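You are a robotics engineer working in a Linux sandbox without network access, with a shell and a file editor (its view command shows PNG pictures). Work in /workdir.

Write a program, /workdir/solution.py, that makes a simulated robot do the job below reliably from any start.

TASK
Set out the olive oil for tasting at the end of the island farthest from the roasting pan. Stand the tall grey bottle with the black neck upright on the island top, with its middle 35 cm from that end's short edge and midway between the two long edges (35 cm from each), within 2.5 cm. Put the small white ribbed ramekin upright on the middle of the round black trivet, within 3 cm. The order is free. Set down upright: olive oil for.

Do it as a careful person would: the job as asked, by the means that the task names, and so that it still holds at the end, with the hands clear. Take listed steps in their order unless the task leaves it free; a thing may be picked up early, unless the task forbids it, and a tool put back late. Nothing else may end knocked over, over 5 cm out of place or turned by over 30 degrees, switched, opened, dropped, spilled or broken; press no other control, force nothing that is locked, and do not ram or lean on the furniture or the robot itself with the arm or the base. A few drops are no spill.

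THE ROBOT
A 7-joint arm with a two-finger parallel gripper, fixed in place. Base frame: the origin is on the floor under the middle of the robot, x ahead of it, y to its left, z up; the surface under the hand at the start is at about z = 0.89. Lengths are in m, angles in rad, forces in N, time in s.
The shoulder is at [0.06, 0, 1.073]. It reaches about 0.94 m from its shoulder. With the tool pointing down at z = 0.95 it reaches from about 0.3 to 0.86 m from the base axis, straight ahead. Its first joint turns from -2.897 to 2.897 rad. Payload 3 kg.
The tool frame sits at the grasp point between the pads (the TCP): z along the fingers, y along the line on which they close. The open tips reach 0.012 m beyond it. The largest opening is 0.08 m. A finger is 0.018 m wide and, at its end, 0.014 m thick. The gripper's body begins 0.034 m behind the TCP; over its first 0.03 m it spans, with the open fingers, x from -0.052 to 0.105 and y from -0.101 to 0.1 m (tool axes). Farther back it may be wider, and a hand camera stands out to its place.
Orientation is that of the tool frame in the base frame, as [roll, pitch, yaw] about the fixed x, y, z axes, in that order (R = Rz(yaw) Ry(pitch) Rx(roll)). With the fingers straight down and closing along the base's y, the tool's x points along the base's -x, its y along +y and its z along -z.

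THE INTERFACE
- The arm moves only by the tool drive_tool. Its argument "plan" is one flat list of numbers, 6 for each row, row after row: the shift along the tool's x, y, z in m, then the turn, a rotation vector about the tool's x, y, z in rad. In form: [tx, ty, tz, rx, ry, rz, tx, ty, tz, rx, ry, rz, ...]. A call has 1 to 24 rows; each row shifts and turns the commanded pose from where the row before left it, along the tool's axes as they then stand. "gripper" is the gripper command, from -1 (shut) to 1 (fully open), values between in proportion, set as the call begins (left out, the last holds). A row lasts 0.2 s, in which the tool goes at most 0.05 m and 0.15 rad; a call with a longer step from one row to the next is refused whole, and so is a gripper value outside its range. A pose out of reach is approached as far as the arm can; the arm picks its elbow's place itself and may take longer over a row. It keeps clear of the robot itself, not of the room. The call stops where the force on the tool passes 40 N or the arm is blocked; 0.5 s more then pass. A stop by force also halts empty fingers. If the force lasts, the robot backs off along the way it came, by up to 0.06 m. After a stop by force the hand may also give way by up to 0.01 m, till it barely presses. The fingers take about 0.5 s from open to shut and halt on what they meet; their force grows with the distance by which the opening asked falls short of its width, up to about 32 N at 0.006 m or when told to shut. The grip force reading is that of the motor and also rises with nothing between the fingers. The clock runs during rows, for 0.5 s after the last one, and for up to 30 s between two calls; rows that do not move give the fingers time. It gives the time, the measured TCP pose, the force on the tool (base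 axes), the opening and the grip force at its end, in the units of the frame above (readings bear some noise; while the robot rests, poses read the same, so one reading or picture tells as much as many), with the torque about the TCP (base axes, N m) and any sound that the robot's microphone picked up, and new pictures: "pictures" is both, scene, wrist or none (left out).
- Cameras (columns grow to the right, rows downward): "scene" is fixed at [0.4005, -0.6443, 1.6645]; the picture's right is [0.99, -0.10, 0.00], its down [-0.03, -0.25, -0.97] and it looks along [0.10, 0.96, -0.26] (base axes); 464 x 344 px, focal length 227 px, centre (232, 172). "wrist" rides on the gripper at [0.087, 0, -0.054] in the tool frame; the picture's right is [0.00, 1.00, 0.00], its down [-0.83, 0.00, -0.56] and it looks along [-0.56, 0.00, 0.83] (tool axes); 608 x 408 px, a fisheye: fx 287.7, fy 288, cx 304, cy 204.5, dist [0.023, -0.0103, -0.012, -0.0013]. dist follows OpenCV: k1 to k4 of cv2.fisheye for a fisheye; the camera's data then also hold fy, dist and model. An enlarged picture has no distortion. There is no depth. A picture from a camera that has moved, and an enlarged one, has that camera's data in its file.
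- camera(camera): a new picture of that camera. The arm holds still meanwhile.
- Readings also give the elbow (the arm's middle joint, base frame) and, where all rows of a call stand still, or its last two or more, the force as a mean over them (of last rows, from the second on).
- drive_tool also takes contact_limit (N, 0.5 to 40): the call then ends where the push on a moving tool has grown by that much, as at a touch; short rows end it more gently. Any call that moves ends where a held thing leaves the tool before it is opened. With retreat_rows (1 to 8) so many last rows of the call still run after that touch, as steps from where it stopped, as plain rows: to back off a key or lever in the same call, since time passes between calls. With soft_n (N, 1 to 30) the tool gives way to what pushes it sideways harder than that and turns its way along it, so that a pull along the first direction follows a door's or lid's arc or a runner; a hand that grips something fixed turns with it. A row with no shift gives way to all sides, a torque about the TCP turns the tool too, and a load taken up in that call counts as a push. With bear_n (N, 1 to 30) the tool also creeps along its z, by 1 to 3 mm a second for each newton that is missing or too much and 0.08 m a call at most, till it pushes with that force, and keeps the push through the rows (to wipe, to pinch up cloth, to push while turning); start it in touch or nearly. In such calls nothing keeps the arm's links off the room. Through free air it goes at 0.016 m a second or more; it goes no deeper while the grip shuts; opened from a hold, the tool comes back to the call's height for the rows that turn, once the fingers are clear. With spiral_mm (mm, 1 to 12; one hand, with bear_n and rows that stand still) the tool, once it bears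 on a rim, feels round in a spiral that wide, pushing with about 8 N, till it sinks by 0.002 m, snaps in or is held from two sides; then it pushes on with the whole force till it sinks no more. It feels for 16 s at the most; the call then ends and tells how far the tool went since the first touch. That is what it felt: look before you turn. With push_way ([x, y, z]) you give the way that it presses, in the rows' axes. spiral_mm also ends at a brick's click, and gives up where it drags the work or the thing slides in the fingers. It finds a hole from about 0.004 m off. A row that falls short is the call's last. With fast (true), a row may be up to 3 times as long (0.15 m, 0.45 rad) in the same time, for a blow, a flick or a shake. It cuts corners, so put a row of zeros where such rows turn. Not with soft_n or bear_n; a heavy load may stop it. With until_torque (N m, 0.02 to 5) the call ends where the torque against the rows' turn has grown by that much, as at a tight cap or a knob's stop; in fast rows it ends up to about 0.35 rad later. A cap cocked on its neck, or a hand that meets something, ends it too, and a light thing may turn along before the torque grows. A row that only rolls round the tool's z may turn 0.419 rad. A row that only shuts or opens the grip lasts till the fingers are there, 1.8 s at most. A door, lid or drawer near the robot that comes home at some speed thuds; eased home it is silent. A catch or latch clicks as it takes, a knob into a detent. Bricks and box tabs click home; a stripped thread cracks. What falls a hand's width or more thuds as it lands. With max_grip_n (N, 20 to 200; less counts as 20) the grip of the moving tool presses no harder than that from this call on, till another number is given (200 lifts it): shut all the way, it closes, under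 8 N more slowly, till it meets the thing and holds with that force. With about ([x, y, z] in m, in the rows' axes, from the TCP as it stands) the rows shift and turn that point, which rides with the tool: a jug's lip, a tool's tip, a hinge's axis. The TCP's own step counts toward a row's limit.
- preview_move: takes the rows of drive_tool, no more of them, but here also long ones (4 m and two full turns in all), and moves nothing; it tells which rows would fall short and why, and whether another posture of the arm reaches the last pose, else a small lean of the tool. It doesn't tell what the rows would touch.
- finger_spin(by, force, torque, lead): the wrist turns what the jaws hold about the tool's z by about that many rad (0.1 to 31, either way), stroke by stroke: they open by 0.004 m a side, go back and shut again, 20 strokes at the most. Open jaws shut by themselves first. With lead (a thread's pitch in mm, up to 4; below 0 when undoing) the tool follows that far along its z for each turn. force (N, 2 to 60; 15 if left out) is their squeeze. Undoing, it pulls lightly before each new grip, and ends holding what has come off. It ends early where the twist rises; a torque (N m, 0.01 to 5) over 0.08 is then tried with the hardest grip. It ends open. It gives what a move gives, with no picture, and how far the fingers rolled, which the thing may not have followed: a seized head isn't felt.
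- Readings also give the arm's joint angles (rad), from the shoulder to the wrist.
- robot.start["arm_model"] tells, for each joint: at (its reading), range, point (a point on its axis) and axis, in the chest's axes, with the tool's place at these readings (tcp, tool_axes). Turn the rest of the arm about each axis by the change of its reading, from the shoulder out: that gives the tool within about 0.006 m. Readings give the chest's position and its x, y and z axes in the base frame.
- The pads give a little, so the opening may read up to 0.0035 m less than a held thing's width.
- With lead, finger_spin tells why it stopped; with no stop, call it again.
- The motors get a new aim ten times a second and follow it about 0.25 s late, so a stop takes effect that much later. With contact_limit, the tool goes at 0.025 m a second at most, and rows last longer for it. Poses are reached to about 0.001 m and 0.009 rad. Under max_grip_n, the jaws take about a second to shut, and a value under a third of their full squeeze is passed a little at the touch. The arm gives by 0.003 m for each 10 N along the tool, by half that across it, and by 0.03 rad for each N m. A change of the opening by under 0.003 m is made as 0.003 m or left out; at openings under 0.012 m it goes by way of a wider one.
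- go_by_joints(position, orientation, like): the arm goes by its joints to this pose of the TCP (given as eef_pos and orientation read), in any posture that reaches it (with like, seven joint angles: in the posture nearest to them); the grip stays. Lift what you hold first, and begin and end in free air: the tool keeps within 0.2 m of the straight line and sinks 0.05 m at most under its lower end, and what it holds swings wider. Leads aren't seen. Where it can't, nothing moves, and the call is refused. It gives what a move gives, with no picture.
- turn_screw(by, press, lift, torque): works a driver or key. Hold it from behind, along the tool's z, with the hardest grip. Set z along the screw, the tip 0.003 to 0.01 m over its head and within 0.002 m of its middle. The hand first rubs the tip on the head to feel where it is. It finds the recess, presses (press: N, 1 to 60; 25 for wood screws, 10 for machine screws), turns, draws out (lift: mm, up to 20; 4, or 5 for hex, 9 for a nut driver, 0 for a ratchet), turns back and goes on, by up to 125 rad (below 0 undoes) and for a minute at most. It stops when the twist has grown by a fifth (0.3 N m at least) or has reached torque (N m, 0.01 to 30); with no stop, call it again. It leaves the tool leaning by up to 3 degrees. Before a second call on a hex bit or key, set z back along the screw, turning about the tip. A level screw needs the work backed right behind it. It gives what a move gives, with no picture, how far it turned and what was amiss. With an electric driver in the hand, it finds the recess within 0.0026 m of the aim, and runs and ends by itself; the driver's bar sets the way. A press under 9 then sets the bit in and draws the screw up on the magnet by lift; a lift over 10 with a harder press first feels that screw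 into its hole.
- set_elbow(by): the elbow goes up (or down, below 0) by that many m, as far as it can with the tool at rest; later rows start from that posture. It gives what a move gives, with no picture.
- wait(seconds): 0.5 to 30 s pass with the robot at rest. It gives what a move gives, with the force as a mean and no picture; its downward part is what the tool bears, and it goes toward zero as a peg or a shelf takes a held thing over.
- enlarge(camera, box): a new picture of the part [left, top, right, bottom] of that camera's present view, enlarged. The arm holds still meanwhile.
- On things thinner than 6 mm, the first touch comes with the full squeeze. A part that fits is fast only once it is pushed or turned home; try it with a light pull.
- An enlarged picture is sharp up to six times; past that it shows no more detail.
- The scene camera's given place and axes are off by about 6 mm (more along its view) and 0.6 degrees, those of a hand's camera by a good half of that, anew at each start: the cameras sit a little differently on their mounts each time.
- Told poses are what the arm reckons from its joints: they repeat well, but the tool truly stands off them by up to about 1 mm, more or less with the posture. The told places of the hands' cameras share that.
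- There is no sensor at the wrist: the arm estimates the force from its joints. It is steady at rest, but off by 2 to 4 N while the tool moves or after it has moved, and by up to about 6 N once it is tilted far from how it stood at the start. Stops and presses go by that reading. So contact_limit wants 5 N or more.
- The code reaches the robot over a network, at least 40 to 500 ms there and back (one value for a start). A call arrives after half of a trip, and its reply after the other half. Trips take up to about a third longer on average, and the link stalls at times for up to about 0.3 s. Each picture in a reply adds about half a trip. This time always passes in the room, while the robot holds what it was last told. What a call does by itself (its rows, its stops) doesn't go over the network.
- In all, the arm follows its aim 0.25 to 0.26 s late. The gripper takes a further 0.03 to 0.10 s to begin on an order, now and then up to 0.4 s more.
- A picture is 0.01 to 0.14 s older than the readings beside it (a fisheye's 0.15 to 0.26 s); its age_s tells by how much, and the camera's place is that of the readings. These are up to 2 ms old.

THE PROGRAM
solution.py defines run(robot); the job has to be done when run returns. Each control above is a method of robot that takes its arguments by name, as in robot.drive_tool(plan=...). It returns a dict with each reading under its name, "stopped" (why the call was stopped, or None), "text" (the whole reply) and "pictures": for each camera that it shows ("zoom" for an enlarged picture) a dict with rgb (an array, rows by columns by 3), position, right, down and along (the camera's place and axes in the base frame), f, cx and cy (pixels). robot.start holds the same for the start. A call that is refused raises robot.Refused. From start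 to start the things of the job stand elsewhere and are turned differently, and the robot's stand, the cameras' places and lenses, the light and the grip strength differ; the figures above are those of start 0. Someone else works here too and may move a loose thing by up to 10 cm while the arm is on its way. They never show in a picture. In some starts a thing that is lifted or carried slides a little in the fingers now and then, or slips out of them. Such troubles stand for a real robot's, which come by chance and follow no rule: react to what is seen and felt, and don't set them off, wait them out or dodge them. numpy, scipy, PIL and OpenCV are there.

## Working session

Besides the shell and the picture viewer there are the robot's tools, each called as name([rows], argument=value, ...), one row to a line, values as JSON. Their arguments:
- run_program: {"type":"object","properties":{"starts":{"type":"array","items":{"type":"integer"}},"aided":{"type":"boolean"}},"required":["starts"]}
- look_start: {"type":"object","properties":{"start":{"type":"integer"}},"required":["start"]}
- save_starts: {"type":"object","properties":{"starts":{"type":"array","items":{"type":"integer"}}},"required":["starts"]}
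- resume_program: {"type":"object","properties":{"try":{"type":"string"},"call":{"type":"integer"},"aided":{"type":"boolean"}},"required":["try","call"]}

Start 0 reads:
t: 0.0
eef_pos: [0.2516, 0.4529, 1.2662]
orientation: [3.141, 0.0, -3.141]
ft_force: [0.0, 0.0, 0.0]
wrist_torque: [0.0, 0.0, 0.0]
gripper_width: 0.08
grip_force: 0.2
joint angles: [1.133, -0.201, 0.033, 1.792, 0.007, 1.548, 1.166]
elbow: [0.0651, 0.0169, 1.399]
chest position: [-0.0, -0.0001, 1.0732]
chest axes: [[1.0, 0.0, 0.0], [0.0, 1.0, 0.0], [0.0, 0.0, 1.0]]
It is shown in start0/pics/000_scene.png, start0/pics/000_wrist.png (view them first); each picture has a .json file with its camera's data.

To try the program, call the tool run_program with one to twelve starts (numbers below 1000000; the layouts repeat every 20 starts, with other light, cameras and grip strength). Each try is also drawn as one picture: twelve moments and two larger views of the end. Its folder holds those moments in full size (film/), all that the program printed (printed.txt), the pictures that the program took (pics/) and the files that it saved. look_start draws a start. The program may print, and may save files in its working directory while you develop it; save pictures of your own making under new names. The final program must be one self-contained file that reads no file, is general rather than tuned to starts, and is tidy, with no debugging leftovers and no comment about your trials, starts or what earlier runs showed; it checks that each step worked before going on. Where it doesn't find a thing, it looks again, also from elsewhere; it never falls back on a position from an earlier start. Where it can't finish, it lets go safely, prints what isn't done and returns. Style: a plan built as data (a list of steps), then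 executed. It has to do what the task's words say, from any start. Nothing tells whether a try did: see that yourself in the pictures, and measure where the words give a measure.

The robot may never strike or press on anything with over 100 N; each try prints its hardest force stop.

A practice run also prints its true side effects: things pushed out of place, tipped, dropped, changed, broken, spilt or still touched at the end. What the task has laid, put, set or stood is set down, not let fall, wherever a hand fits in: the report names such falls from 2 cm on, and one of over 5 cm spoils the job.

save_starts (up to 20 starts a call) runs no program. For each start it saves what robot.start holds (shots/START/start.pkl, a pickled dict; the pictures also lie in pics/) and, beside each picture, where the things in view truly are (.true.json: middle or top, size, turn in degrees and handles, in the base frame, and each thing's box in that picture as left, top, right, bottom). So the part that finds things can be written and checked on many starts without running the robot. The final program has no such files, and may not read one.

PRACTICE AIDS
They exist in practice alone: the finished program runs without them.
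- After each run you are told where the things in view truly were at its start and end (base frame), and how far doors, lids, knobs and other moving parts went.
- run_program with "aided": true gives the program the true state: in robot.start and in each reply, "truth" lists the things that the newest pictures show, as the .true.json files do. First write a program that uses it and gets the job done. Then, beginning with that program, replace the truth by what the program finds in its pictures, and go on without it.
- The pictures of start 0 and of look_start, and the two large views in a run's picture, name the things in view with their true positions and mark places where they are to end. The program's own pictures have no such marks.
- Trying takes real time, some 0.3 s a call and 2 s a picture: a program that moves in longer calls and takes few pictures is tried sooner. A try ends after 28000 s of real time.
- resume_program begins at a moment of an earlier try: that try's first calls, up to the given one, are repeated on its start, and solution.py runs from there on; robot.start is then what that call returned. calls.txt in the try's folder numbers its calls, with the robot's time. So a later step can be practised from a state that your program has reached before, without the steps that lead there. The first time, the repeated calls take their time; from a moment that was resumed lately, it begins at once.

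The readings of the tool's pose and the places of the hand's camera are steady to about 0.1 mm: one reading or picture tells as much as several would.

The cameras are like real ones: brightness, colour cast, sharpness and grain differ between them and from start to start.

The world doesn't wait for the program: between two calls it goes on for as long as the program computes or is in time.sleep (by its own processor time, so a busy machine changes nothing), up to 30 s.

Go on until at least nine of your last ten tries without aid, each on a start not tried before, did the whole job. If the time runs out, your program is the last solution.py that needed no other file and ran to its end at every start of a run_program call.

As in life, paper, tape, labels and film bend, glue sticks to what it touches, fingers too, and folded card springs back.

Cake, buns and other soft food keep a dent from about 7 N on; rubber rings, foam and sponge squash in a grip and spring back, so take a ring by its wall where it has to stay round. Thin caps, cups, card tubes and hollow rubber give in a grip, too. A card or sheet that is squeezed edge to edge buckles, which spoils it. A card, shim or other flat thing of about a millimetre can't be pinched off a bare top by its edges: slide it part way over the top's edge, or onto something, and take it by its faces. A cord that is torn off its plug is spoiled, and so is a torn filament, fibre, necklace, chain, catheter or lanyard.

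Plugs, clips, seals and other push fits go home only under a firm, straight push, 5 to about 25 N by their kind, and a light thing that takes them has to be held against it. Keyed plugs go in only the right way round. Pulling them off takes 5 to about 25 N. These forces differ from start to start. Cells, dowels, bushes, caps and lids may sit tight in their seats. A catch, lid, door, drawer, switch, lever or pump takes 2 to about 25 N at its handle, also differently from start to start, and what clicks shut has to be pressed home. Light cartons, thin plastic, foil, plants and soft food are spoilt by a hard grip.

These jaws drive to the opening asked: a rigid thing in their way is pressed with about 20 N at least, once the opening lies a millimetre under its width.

```bash
cd /workdir; ls -laR . | head -50; cat start0/pics/*.json
```

```text
.:
total 16
drwxr-xr-x  4 agent agent 4096 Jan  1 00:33 .
drwxr-xr-x 22 root  root  4096 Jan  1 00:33 ..
drwxr-xr-x  2 agent agent 4096 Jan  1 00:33 pics
drwxr-xr-x  3 agent agent 4096 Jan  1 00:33 start0

./pics:
total 8
drwxr-xr-x 2 agent agent 4096 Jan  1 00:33 .
drwxr-xr-x 4 agent agent 4096 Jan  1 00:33 ..

./start0:
total 12
drwxr-xr-x 3 agent agent 4096 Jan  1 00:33 .
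drwxr-xr-x 4 agent agent 4096 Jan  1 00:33 ..
drwxr-xr-x 2 agent agent 4096 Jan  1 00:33 pics

./start0/pics:
total 600
drwxr-xr-x 2 agent agent   4096 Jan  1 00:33 .
drwxr-xr-x 3 agent agent   4096 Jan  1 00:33 ..
-rw-r--r-- 1 agent agent    197 Jan  1  1970 000_scene.json
-rw-r--r-- 1 agent agent 256991 Jan  1  1970 000_scene.png
-rw-r--r-- 1 agent agent    269 Jan  1  1970 000_wrist.json
-rw-r--r-- 1 agent agent 339607 Jan  1  1970 000_wrist.png
{"position": [0.4005, -0.6443, 1.6645], "right": [0.995, -0.0995, 0.0], "down": [-0.0255, -0.2546, -0.9667], "along": [0.0962, 0.9619, -0.2559], "f": 227.4, "cx": 232.0, "cy": 172.0, "age_s": 0.04}{"position": [0.1651, 0.452, 1.3193], "right": [-0.0001, 1.0, 0.002], "down": [0.8269, -0.001, 0.5623], "along": [0.5623, 0.0018, -0.8269], "f": 287.7, "cx": 304.0, "cy": 204.5, "fy": 288.0, "dist": [0.023, -0.0103, -0.012, -0.0013], "model": "fisheye", "age_s": 0.175}
```

View /workdir/start0/pics/000_scene.png

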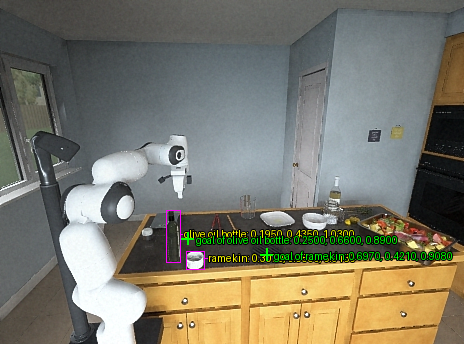

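View /workdir/start0/pics/000_wrist.png

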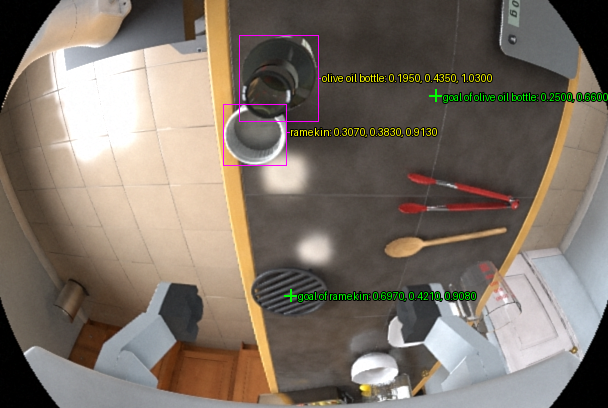

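save_starts(starts=[0,1,2,3,4,5,6,7,8,9,10,11,12,13,14,15,16,17,18,19])

```text
shots/0: start.pkl, pics/000_scene.true.json, pics/000_wrist.true.json
shots/1: start.pkl, pics/000_scene.true.json, pics/000_wrist.true.json
shots/2: start.pkl, pics/000_scene.true.json, pics/000_wrist.true.json
shots/3: start.pkl, pics/000_scene.true.json, pics/000_wrist.true.json
shots/4: start.pkl, pics/000_scene.true.json, pics/000_wrist.true.json
shots/5: start.pkl, pics/000_scene.true.json, pics/000_wrist.true.json
shots/6: start.pkl, pics/000_scene.true.json, pics/000_wrist.true.json
shots/7: start.pkl, pics/000_scene.true.json, pics/000_wrist.true.json
shots/8: start.pkl, pics/000_scene.true.json, pics/000_wrist.true.json
shots/9: start.pkl, pics/000_scene.true.json, pics/000_wrist.true.json
shots/10: start.pkl, pics/000_scene.true.json, pics/000_wrist.true.json
shots/11: start.pkl, pics/000_scene.true.json, pics/000_wrist.true.json
shots/12: start.pkl, pics/000_scene.true.json, pics/000_wrist.true.json
shots/13: start.pkl, pics/000_scene.true.json, pics/000_wrist.true.json
shots/14: start.pkl, pics/000_scene.true.json, pics/000_wrist.true.json
shots/15: start.pkl, pics/000_scene.true.json, pics/000_wrist.true.json
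shots/16: start.pkl, pics/000_scene.true.json, pics/000_wrist.true.json
shots/17: start.pkl, pics/000_scene.true.json, pics/000_wrist.true.json
shots/18: start.pkl, pics/000_scene.true.json, pics/000_wrist.true.json
shots/19: start.pkl, pics/000_scene.true.json, pics/000_wrist.true.json
```

```bash
cd /workdir; nproc; free -g; python3 -c "import cv2, scipy, numpy, sys; print(cv2.__version__, scipy.__version__, numpy.__version__, sys.version)"; pip list 2>/dev/null | head -50
```

```text
2
               total        used        free      shared  buff/cache   available
Mem:               3           0           3           0           0           3
Swap:              0           0           0
4.12.0 1.16.1 2.3.5 3.13.15 (main, Aug  5 2026, 12:25:43) [GCC 15.3.0]
```

```bash
cd /workdir; ls shots/0 shots/0/pics; cat shots/0/pics/*.true.json; python3 -c "
import pickle
d=pickle.load(open('shots/0/start.pkl','rb'))
for k,v in d.items():
    if k=='pictures':
        for c,p in v.items(): print(c,{a:(b if a!='rgb' else b.shape) for a,b in p.items()})
    else: print(k,v)
"
```

```text
shots/0:
pics
start.pkl

shots/0/pics:
000_scene.json
000_scene.png
000_scene.true.json
000_wrist.json
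000_wrist.png
000_wrist.true.json
{"time_s": 0.0, "things": [{"name": "olive oil bottle", "centre": [0.195, 0.435, 1.03], "size": [0.058, 0.058, 0.28], "yaw": 151.0, "tilt": 0, "foot_top_z": [0.89, 1.17], "box": [166, 210, 180, 262]}, {"name": "island near end", "top": [0.32, 0.76, 0.89], "size": [0.44, 0.76], "yaw": -90.0}, {"name": "ramekin", "centre": [0.307, 0.383, 0.913], "size": [0.09, 0.088, 0.046], "yaw": -173.0, "tilt": 0, "foot_top_z": [0.89, 0.936], "box": [186, 251, 204, 269]}, {"name": "trivet", "top": [0.697, 0.421, 0.908], "size": [0.122, 0.122], "yaw": 123.0}]}{"time_s": 0.0, "things": [{"name": "olive oil bottle", "centre": [0.195, 0.435, 1.03], "size": [0.058, 0.058, 0.28], "yaw": 151.0, "tilt": 0, "foot_top_z": [0.89, 1.17], "box": [239, 35, 318, 121]}, {"name": "island near end", "top": [0.32, 0.76, 0.89], "size": [0.44, 0.76], "yaw": -90.0}, {"name": "ramekin", "centre": [0.307, 0.383, 0.913], "size": [0.09, 0.088, 0.046], "yaw": -173.0, "tilt": 0, "foot_top_z": [0.89, 0.936], "box": [223, 104, 286, 165]}, {"name": "trivet", "top": [0.697, 0.421, 0.908], "size": [0.122, 0.122], "yaw": 123.0}]}stopped None
text t: 0.0
eef_pos: [0.2516, 0.4529, 1.2662]
orientation: [3.141, 0.0, -3.141]
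ft_force: [0.0, 0.0, 0.0]
wrist_torque: [0.0, 0.0, 0.0]
gripper_width: 0.08
grip_force: 0.2
joint angles: [1.133, -0.201, 0.033, 1.792, 0.007, 1.548, 1.166]
elbow: [0.0651, 0.0169, 1.399]
chest position: [-0.0, -0.0001, 1.0732]
chest axes: [[1.0, 0.0, 0.0], [0.0, 1.0, 0.0], [0.0, 0.0, 1.0]]
t 0.0
eef_pos [0.2516, 0.4529, 1.2662]
orientation [3.141, 0.0, -3.141]
ft_force [0.0, 0.0, 0.0]
wrist_torque [0.0, 0.0, 0.0]
gripper_width 0.08
grip_force 0.2
joint angles [1.133, -0.201, 0.033, 1.792, 0.007, 1.548, 1.166]
elbow [0.0651, 0.0169, 1.399]
chest position [-0.0, -0.0001, 1.0732]
chest axes [[1.0, 0.0, 0.0], [0.0, 1.0, 0.0], [0.0, 0.0, 1.0]]
scene {'position': array([ 0.4005, -0.6443,  1.6645]), 'right': array([ 0.995 , -0.0995,  0.    ]), 'down': array([-0.0255, -0.2546, -0.9667]), 'along': array([ 0.0962,  0.9619, -0.2559]), 'f': 227.4, 'cx': 232.0, 'cy': 172.0, 'age_s': 0.04, 'rgb': (344, 464, 3)}
wrist {'position': array([0.1651, 0.452 , 1.3193]), 'right': array([-1.e-04,  1.e+00,  2.e-03]), 'down': array([ 0.8269, -0.001 ,  0.5623]), 'along': array([ 0.5623,  0.0018, -0.8269]), 'f': 287.7, 'cx': 304.0, 'cy': 204.5, 'fy': 288.0, 'dist': array([ 0.023 , -0.0103, -0.012 , -0.0013]), 'model': 'fisheye', 'age_s': 0.175, 'rgb': (408, 608, 3)}
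arm_model {'at': [1.13307, -0.20071, 0.03281, 1.79298, 0.00663, 1.54881, 1.16536], 'range': [[-2.86234, 2.86234], [-1.72788, 1.72788], [-2.86234, 2.86234], [0.10472, 3.03687], [-2.86234, 2.86234], [-0.57596, 3.12414], [-3.64774, 2.07694]], 'point': [[0.06, 0.0, 0.0], [0.06, 0.0, 0.0], [0.0333, -0.0571, 0.3097], [0.0651, 0.0173, 0.3261], [0.2168, 0.3719, 0.4003], [0.2168, 0.3719, 0.4003], [0.2516, 0.4528, 0.2933]], 'axis': [[0.0, 0.0, 1.0], [-0.9057, 0.4238, 0.0], [-0.0845, -0.1805, 0.9799], [-0.9189, 0.3945, -0.0065], [0.3946, 0.9186, -0.0216], [-0.9188, 0.3947, 0.0001], [0.0, 0.0003, -1.0]], 'slides': [False, False, False, False, False, False, False], 'tcp': [0.2516, 0.4528, 0.1933], 'tool_axes': [[-1.0, 0.0002, 0.0], [0.0002, 1.0, 0.0003], [0.0, 0.0003, -1.0]]}
```

```bash
cd /workdir; python3 -c "
import pickle, json
import numpy as np
from PIL import Image
for s in range(20):
    d=pickle.load(open(f'shots/{s}/start.pkl','rb'))
    print(s, d['eef_pos'], d['orientation'], d['scene']['position'], d['scene']['f'], d['wrist']['f'], d['chest position'])
    seen={}
    for c in ['scene','wrist']:
        for t in json.load(open(f'shots/{s}/pics/000_{c}.true.json'))['things']:
            seen[t['name']]=t
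    for t in seen.values():
        print('    ',t['name'],t.get('centre',t.get('top')),t['size'],t['yaw'])
for c,n in [('scene',3),('wrist',3)]:
    ims=[pickle.load(open(f'shots/{s}/start.pkl','rb'))[c]['rgb'] for s in range(20)]
    h,w=ims[0].shape[:2]
    for k in range(0,20,9):
        M=np.zeros((3*h,3*w,3),np.uint8)
        for i,im in enumerate(ims[k:k+9]):
            M[i//3*h:i//3*h+im.shape[0],i%3*w:i%3*w+im.shape[1]]=im
        Image.fromarray(M).save(f'/tmp/m_{c}_{k}.png')
"
```

```text
Traceback (most recent call last):
  File "<string>", line 7, in <module>
    print(s, d['eef_pos'], d['orientation'], d['scene']['position'], d['scene']['f'], d['wrist']['f'], d['chest position'])
                                             ~^^^^^^^^^
KeyError: 'scene'
```

```bash
cd /workdir; python3 -c "
import pickle, json
import numpy as np
from PIL import Image
for s in range(20):
    d=pickle.load(open(f'shots/{s}/start.pkl','rb'))
    P=d['pictures']
    print(s, d['eef_pos'], d['orientation'], P['scene']['position'], P['scene']['along'], P['scene']['f'], P['wrist']['f'], d['chest position'])
    seen={}
    for c in ['scene','wrist']:
        for t in json.load(open(f'shots/{s}/pics/000_{c}.true.json'))['things']:
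            seen[t['name']]=t
    for t in seen.values():
        print('    ',t['name'],t.get('centre',t.get('top')),t['size'],t['yaw'])
for c,n in [('scene',3),('wrist',3)]:
    ims=[pickle.load(open(f'shots/{s}/start.pkl','rb'))['pictures'][c]['rgb'] for s in range(20)]
    h,w=ims[0].shape[:2]
    for k in range(0,20,9):
        M=np.zeros((3*h,3*w,3),np.uint8)
        for i,im in enumerate(ims[k:k+9]):
            M[i//3*h:i//3*h+im.shape[0],i%3*w:i%3*w+im.shape[1]]=im
        Image.fromarray(M).save(f'/tmp/m_{c}_{k}.png')
"
```

```text
0 [0.2516, 0.4529, 1.2662] [3.141, 0.0, -3.141] [ 0.4005 -0.6443  1.6645] [ 0.0962  0.9619 -0.2559] 227.4 287.7 [-0.0, -0.0001, 1.0732]
     olive oil bottle [0.195, 0.435, 1.03] [0.058, 0.058, 0.28] 151.0
     island near end [0.32, 0.76, 0.89] [0.44, 0.76] -90.0
     ramekin [0.307, 0.383, 0.913] [0.09, 0.088, 0.046] -173.0
     trivet [0.697, 0.421, 0.908] [0.122, 0.122] 123.0
1 [0.2066, 0.3343, 1.2663] [3.141, 0.0, 3.141] [ 0.2225 -0.6451  1.6641] [ 0.421   0.8473 -0.3239] 219.9 287.7 [0.0001, -0.0001, 1.0731]
     olive oil bottle [0.1, 0.599, 1.03] [0.058, 0.058, 0.28] 167.0
     island near end [0.32, 0.76, 0.89] [0.44, 0.76] -90.0
     ramekin [0.337, 0.393, 0.913] [0.09, 0.088, 0.046] 55.0
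     trivet [0.644, 0.464, 0.908] [0.122, 0.122] 63.0
2 [-0.0472, 0.3743, 1.2169] [-3.14, 0.0, -3.142] [0.3989 0.6475 1.6609] [-0.1914 -0.4275 -0.8835] 205.1 287.7 [-0.0001, 0.0002, 1.0732]
     olive oil bottle [0.03, 0.341, 1.03] [0.058, 0.058, 0.28] -94.0
     island near end [0.42, 0.76, 0.89] [0.44, 0.76] -90.0
     ramekin [0.342, 0.549, 0.913] [0.09, 0.088, 0.046] 39.0
     trivet [0.75, 0.455, 0.908] [0.122, 0.122] -128.0Traceback (most recent call last):
  File "<string>", line 14, in <module>
    print('    ',t['name'],t.get('centre',t.get('top')),t['size'],t['yaw'])
                                                        ~^^^^^^^^
KeyError: 'size'
```

```bash
cd /workdir; python3 -c "
import pickle, json
import numpy as np
from PIL import Image
for s in range(20):
    d=pickle.load(open(f'shots/{s}/start.pkl','rb'))
    P=d['pictures']
    print(s, d['eef_pos'], d['orientation'], P['scene']['position'], P['scene']['along'], P['scene']['f'], P['wrist']['f'], d['chest position'])
    seen={}
    for c in ['scene','wrist']:
        for t in json.load(open(f'shots/{s}/pics/000_{c}.true.json'))['things']:
            seen[t['name']]=t
    for t in seen.values():
        print('    ',t['name'],t.get('centre',t.get('top')),t.get('size'),t.get('yaw')) if 'size' in t else print('   ',t)
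for c,n in [('scene',3),('wrist',3)]:
    ims=[pickle.load(open(f'shots/{s}/start.pkl','rb'))['pictures'][c]['rgb'] for s in range(20)]
    h,w=ims[0].shape[:2]
    for k in range(0,20,9):
        M=np.zeros((3*h,3*w,3),np.uint8)
        for i,im in enumerate(ims[k:k+9]):
            M[i//3*h:i//3*h+im.shape[0],i%3*w:i%3*w+im.shape[1]]=im
        Image.fromarray(M).save(f'/tmp/m_{c}_{k}.png')
"
```

```text
0 [0.2516, 0.4529, 1.2662] [3.141, 0.0, -3.141] [ 0.4005 -0.6443  1.6645] [ 0.0962  0.9619 -0.2559] 227.4 287.7 [-0.0, -0.0001, 1.0732]
     olive oil bottle [0.195, 0.435, 1.03] [0.058, 0.058, 0.28] 151.0
     island near end [0.32, 0.76, 0.89] [0.44, 0.76] -90.0
     ramekin [0.307, 0.383, 0.913] [0.09, 0.088, 0.046] -173.0
     trivet [0.697, 0.421, 0.908] [0.122, 0.122] 123.0
1 [0.2066, 0.3343, 1.2663] [3.141, 0.0, 3.141] [ 0.2225 -0.6451  1.6641] [ 0.421   0.8473 -0.3239] 219.9 287.7 [0.0001, -0.0001, 1.0731]
     olive oil bottle [0.1, 0.599, 1.03] [0.058, 0.058, 0.28] 167.0
     island near end [0.32, 0.76, 0.89] [0.44, 0.76] -90.0
     ramekin [0.337, 0.393, 0.913] [0.09, 0.088, 0.046] 55.0
     trivet [0.644, 0.464, 0.908] [0.122, 0.122] 63.0
2 [-0.0472, 0.3743, 1.2169] [-3.14, 0.0, -3.142] [0.3989 0.6475 1.6609] [-0.1914 -0.4275 -0.8835] 205.1 287.7 [-0.0001, 0.0002, 1.0732]
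     olive oil bottle [0.03, 0.341, 1.03] [0.058, 0.058, 0.28] -94.0
     island near end [0.42, 0.76, 0.89] [0.44, 0.76] -90.0
     ramekin [0.342, 0.549, 0.913] [0.09, 0.088, 0.046] 39.0
     trivet [0.75, 0.455, 0.908] [0.122, 0.122] -128.0
    {'name': 'dial', 'centre': [0.1, 0.66, 0.938], 'moves': 'turns', 'axis': [0.0, 0.0, -1.0], 'pivot': [0.1, 0.66, 0.929], 'now': 0.0, 'shut_open': [0.0, 355.0], 'box': [460, 189, 497, 228]}
     kitchen timer [0.1, 0.66, 0.907] [0.062, 0.062, 0.034] -10.0
3 [0.2997, 0.3364, 1.1703] [3.14, 0.0, -3.142] [0.0516 0.6472 1.5012] [ 0.2766 -0.4853 -0.8294] 217.7 287.7 [0.0001, -0.0, 1.0731]
     olive oil bottle [0.022, 0.5, 1.03] [0.058, 0.058, 0.28] -86.0
     island near end [0.42, 0.76, 0.89] [0.44, 0.76] -90.0
     ramekin [0.429, 0.428, 0.913] [0.09, 0.088, 0.046] -88.0
     trivet [0.687, 0.429, 0.908] [0.122, 0.122] -51.0
    {'name': 'dial', 'centre': [0.1, 0.66, 0.938], 'moves': 'turns', 'axis': [0.0, 0.0, -1.0], 'pivot': [0.1, 0.66, 0.929], 'now': 0.0, 'shut_open': [0.0, 355.0], 'box': [517, -44, 596, 49]}
4 [-0.0495, 0.3914, 1.2639] [-3.141, 0.0, 3.141] [ 0.3998 -0.4944  1.6643] [-0.0424  0.9558 -0.2908] 227.0 287.7 [0.0, -0.0001, 1.073]
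     olive oil bottle [0.228, 0.619, 1.03] [0.058, 0.058, 0.28] 51.0
     island near end [0.42, 0.76, 0.89] [0.44, 0.76] -90.0
     ramekin [0.325, 0.459, 0.913] [0.09, 0.088, 0.046] -61.0
     trivet [0.686, 0.49, 0.908] [0.122, 0.122] -167.0
    {'name': 'dial', 'centre': [0.1, 0.66, 0.938], 'moves': 'turns', 'axis': [0.0, 0.0, -1.0], 'pivot': [0.1, 0.66, 0.929], 'now': 0.0, 'shut_open': [0.0, 355.0], 'box': [444, 173, 479, 211]}
5 [0.3029, 0.3388, 1.2407] [3.141, 0.0, -3.14] [ 0.2202 -0.6444  1.6644] [ 0.0322  0.9615 -0.2731] 224.8 287.7 [-0.0001, 0.0001, 1.0732]
     olive oil bottle [0.205, 0.564, 1.03] [0.058, 0.058, 0.28] 78.0
     island near end [0.32, 0.76, 0.89] [0.44, 0.76] -90.0
     ramekin [0.294, 0.371, 0.913] [0.09, 0.088, 0.046] -45.0
     trivet [0.764, 0.516, 0.908] [0.122, 0.122] 116.0
6 [0.0341, 0.5158, 1.2615] [3.14, 0.0, 3.14] [ 0.402  -0.6446  1.6646] [ 0.3408  0.9103 -0.2349] 191.9 287.7 [0.0001, 0.0, 1.0729]
     olive oil bottle [-0.001, 0.585, 1.03] [0.058, 0.058, 0.28] -71.0
     island near end [0.37, 0.81, 0.89] [0.44, 0.76] -90.0
     ramekin [0.349, 0.515, 0.913] [0.09, 0.088, 0.046] -176.0
     trivet [0.655, 0.466, 0.908] [0.122, 0.122] 146.0
    {'name': 'dial', 'centre': [0.05, 0.71, 0.938], 'moves': 'turns', 'axis': [0.0, 0.0, -1.0], 'pivot': [0.05, 0.71, 0.929], 'now': 0.0, 'shut_open': [0.0, 355.0], 'box': [430, 94, 463, 135]}
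     kitchen timer [0.05, 0.71, 0.907] [0.062, 0.062, 0.034] -10.0
7 [0.1855, 0.5282, 1.2436] [3.142, 0.0, -3.142] [ 0.3979 -0.4953  1.6632] [-0.3463  0.8006 -0.489 ] 226.8 287.7 [-0.0001, -0.0002, 1.0731]
     olive oil bottle [0.089, 0.426, 1.03] [0.058, 0.058, 0.28] 24.0
     island near end [0.37, 0.71, 0.89] [0.44, 0.76] -90.0
     ramekin [0.181, 0.309, 0.913] [0.09, 0.088, 0.046] 39.0
     trivet [0.534, 0.419, 0.908] [0.122, 0.122] -98.0
    {'name': 'dial', 'centre': [0.05, 0.61, 0.938], 'moves': 'turns', 'axis': [0.0, 0.0, -1.0], 'pivot': [0.05, 0.61, 0.929], 'now': 0.0, 'shut_open': [0.0, 355.0], 'box': [344, -30, 406, 27]}
     kitchen timer [0.05, 0.61, 0.907] [0.062, 0.062, 0.034] -10.0
    {'name': 'kitchen scale tare button', 'centre': [0.175, 0.734, 0.909], 'handles': [[0.175, 0.734, 0.911]], 'moves': 'slides', 'axis': [0.0, 0.0, -1.0], 'now': -0.0, 'shut_open': [0.0, 0.002], 'box': [440, 92, 453, 106]}
8 [-0.1066, 0.4738, 1.2376] [3.14, 0.0, 3.141] [0.3987 0.647  1.5012] [-0.2179 -0.5271 -0.8214] 173.3 287.7 [-0.0002, -0.0003, 1.073]
     olive oil bottle [0.154, 0.625, 1.03] [0.058, 0.058, 0.28] 59.0
     island near end [0.37, 0.76, 0.89] [0.44, 0.76] -90.0
     ramekin [0.294, 0.507, 0.913] [0.09, 0.088, 0.046] -134.0
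     trivet [0.546, 0.459, 0.908] [0.122, 0.122] -64.0
    {'name': 'dial', 'centre': [0.05, 0.66, 0.938], 'moves': 'turns', 'axis': [0.0, 0.0, -1.0], 'pivot': [0.05, 0.66, 0.929], 'now': 0.0, 'shut_open': [0.0, 355.0], 'box': [401, 184, 441, 225]}
     kitchen timer [0.05, 0.66, 0.907] [0.062, 0.062, 0.034] -10.0
9 [-0.0495, 0.4074, 1.2453] [3.14, -0.002, -3.141] [ 0.3972 -0.645   1.6649] [-0.4658  0.8649 -0.1871] 185.7 287.7 [0.0, 0.0, 1.073]
     olive oil bottle [0.179, 0.489, 1.03] [0.058, 0.058, 0.28] -24.0
     island near end [0.37, 0.76, 0.89] [0.44, 0.76] -90.0
     ramekin [0.432, 0.507, 0.913] [0.09, 0.088, 0.046] 145.0
     trivet [0.806, 0.474, 0.908] [0.122, 0.122] 130.0
    {'name': 'dial', 'centre': [0.05, 0.66, 0.938], 'moves': 'turns', 'axis': [0.0, 0.0, -1.0], 'pivot': [0.05, 0.66, 0.929], 'now': 0.0, 'shut_open': [0.0, 355.0], 'box': [440, 153, 479, 194]}
     kitchen timer [0.05, 0.66, 0.907] [0.062, 0.062, 0.034] -10.0
10 [0.4203, 0.269, 1.1795] [3.14, -0.003, -3.14] [ 0.3987 -0.6447  1.5039] [-0.2228  0.9057 -0.3607] 240.0 287.7 [-0.0001, 0.0002, 1.0731]
     olive oil bottle [0.111, 0.62, 1.03] [0.058, 0.058, 0.28] 51.0
     island near end [0.32, 0.71, 0.89] [0.44, 0.76] -90.0
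     ramekin [0.336, 0.487, 0.913] [0.09, 0.088, 0.046] -19.0
     trivet [0.62, 0.383, 0.899] [0.18, 0.18, 0.018] 56.0
11 [0.0504, 0.4393, 1.1805] [-3.141, 0.0, 3.142] [0.22   0.6472 1.5009] [-0.0072 -0.4766 -0.8791] 208.5 287.7 [0.0001, -0.0002, 1.0731]
     olive oil bottle [0.11, 0.394, 1.03] [0.058, 0.058, 0.28] 22.0
     island near end [0.37, 0.71, 0.89] [0.44, 0.76] -90.0
     ramekin [0.324, 0.441, 0.913] [0.09, 0.088, 0.046] -86.0
     trivet [0.513, 0.405, 0.908] [0.122, 0.122] 4.0
    {'name': 'dial', 'centre': [0.05, 0.61, 0.938], 'moves': 'turns', 'axis': [0.0, 0.0, -1.0], 'pivot': [0.05, 0.61, 0.929], 'now': 0.0, 'shut_open': [0.0, 355.0], 'box': [422, 90, 480, 150]}
     kitchen timer [0.05, 0.61, 0.907] [0.062, 0.062, 0.034] -10.0
    {'name': 'kitchen scale tare button', 'centre': [0.175, 0.734, 0.909], 'handles': [[0.175, 0.734, 0.911]], 'moves': 'slides', 'axis': [0.0, 0.0, -1.0], 'now': -0.0, 'shut_open': [0.0, 0.002], 'box': [487, 194, 497, 204]}
12 [0.2619, 0.4099, 1.213] [-3.141, 0.0, 3.141] [ 0.0539 -0.6457  1.4812] [ 0.6563  0.7423 -0.1349] 219.0 287.7 [0.0001, 0.0001, 1.0731]
     olive oil bottle [0.431, 0.598, 1.03] [0.058, 0.058, 0.28] 147.0
     island near end [0.587, 0.559, 0.89] [0.44, 0.76] -135.0
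     ramekin [0.334, 0.393, 0.913] [0.09, 0.088, 0.046] -21.0
     trivet [0.714, 0.106, 0.908] [0.122, 0.122] 31.0
    {'name': 'dial', 'centre': [0.29, 0.714, 0.938], 'moves': 'turns', 'axis': [0.0, 0.0, -1.0], 'pivot': [0.29, 0.714, 0.929], 'now': 0.0, 'shut_open': [0.0, 355.0], 'box': [490, 116, 533, 166]}
     kitchen timer [0.29, 0.714, 0.907] [0.062, 0.062, 0.034] -55.0
13 [0.3462, 0.3988, 1.2544] [3.14, 0.002, 3.141] [0.0529 0.4994 1.5009] [ 0.491  -0.0964 -0.8658] 172.2 287.7 [0.0, 0.0001, 1.0729]
     olive oil bottle [0.054, 0.498, 1.03] [0.058, 0.058, 0.28] 30.0
     island near end [0.42, 0.71, 0.89] [0.44, 0.76] -90.0
     ramekin [0.266, 0.5, 0.913] [0.09, 0.088, 0.046] 163.0
     trivet [0.567, 0.441, 0.899] [0.18, 0.18, 0.018] -20.0
14 [0.2725, 0.3622, 1.1745] [-3.142, 0.0, 3.142] [ 0.4009 -0.496   1.6618] [ 0.1563  0.6845 -0.7121] 182.5 287.7 [-0.0001, -0.0001, 1.073]
     olive oil bottle [0.016, 0.485, 1.03] [0.058, 0.058, 0.28] 131.0
     island near end [0.32, 0.71, 0.89] [0.44, 0.76] -90.0
     ramekin [0.329, 0.466, 0.913] [0.09, 0.088, 0.046] -37.0
     trivet [0.701, 0.488, 0.908] [0.122, 0.122] 9.0
    {'name': 'dial', 'centre': [0.0, 0.61, 0.938], 'moves': 'turns', 'axis': [0.0, 0.0, -1.0], 'pivot': [0.0, 0.61, 0.929], 'now': 0.0, 'shut_open': [0.0, 355.0], 'box': [497, -71, 546, -33]}
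15 [0.3638, 0.1308, 1.165] [-3.14, -0.002, 3.141] [0.0523 0.498  1.501 ] [ 0.3885 -0.3388 -0.8569] 193.2 287.7 [0.0, -0.0, 1.0729]
     olive oil bottle [0.258, 0.372, 1.03] [0.058, 0.058, 0.28] -1.0
     island near end [0.37, 0.71, 0.89] [0.44, 0.76] -90.0
     ramekin [0.393, 0.421, 0.913] [0.09, 0.088, 0.046] 88.0
     trivet [0.714, 0.384, 0.908] [0.122, 0.122] 129.0
16 [0.4811, 0.1331, 1.1889] [-3.141, 0.0, 3.141] [0.2205 0.6466 1.5013] [ 0.0845 -0.5818 -0.8089] 183.0 287.7 [-0.0001, 0.0, 1.0729]
     olive oil bottle [0.004, 0.5, 1.03] [0.058, 0.058, 0.28] -73.0
     ramekin [0.259, 0.42, 0.913] [0.09, 0.088, 0.046] -5.0
     trivet [0.776, 0.444, 0.908] [0.122, 0.122] -142.0
17 [0.0145, 0.4611, 1.2657] [3.14, -0.002, -3.141] [ 0.401  -0.6451  1.6629] [ 0.1717  0.8361 -0.5211] 191.0 287.7 [0.0001, 0.0001, 1.073]
     olive oil bottle [0.198, 0.499, 1.03] [0.058, 0.058, 0.28] -75.0
     island near end [0.42, 0.76, 0.89] [0.44, 0.76] -90.0
     ramekin [0.439, 0.436, 0.913] [0.09, 0.088, 0.046] -109.0
     trivet [0.628, 0.488, 0.908] [0.122, 0.122] -170.0
    {'name': 'dial', 'centre': [0.1, 0.66, 0.938], 'moves': 'turns', 'axis': [0.0, 0.0, -1.0], 'pivot': [0.1, 0.66, 0.929], 'now': 0.0, 'shut_open': [0.0, 355.0], 'box': [410, 134, 451, 177]}
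     kitchen timer [0.1, 0.66, 0.907] [0.062, 0.062, 0.034] -10.0
18 [0.4872, 0.2257, 1.1623] [3.14, 0.0, 3.142] [0.2198 0.6467 1.5012] [-0.0315 -0.5577 -0.8295] 181.8 287.7 [0.0001, -0.0, 1.073]
     olive oil bottle [0.029, 0.52, 1.03] [0.058, 0.058, 0.28] 29.0
     island near end [0.37, 0.76, 0.89] [0.44, 0.76] -90.0
     ramekin [0.367, 0.512, 0.913] [0.09, 0.088, 0.046] -98.0
     trivet [0.712, 0.444, 0.899] [0.18, 0.18, 0.018] -23.0
19 [0.1392, 0.3715, 1.204] [-3.142, 0.0, -3.141] [ 0.4    -0.4958  1.662 ] [ 0.0032  0.7221 -0.6918] 218.6 287.7 [-0.0001, -0.0, 1.0731]
     olive oil bottle [0.353, 0.537, 1.03] [0.058, 0.058, 0.28] 171.0
     island near end [0.42, 0.76, 0.89] [0.44, 0.76] -90.0
     ramekin [0.377, 0.395, 0.913] [0.09, 0.088, 0.046] -97.0
     trivet [0.762, 0.397, 0.908] [0.122, 0.122] -108.0
    {'name': 'dial', 'centre': [0.1, 0.66, 0.938], 'moves': 'turns', 'axis': [0.0, 0.0, -1.0], 'pivot': [0.1, 0.66, 0.929], 'now': 0.0, 'shut_open': [0.0, 355.0], 'box': [495, 66, 546, 125]}
     kitchen timer [0.1, 0.66, 0.907] [0.062, 0.062, 0.034] -10.0
```

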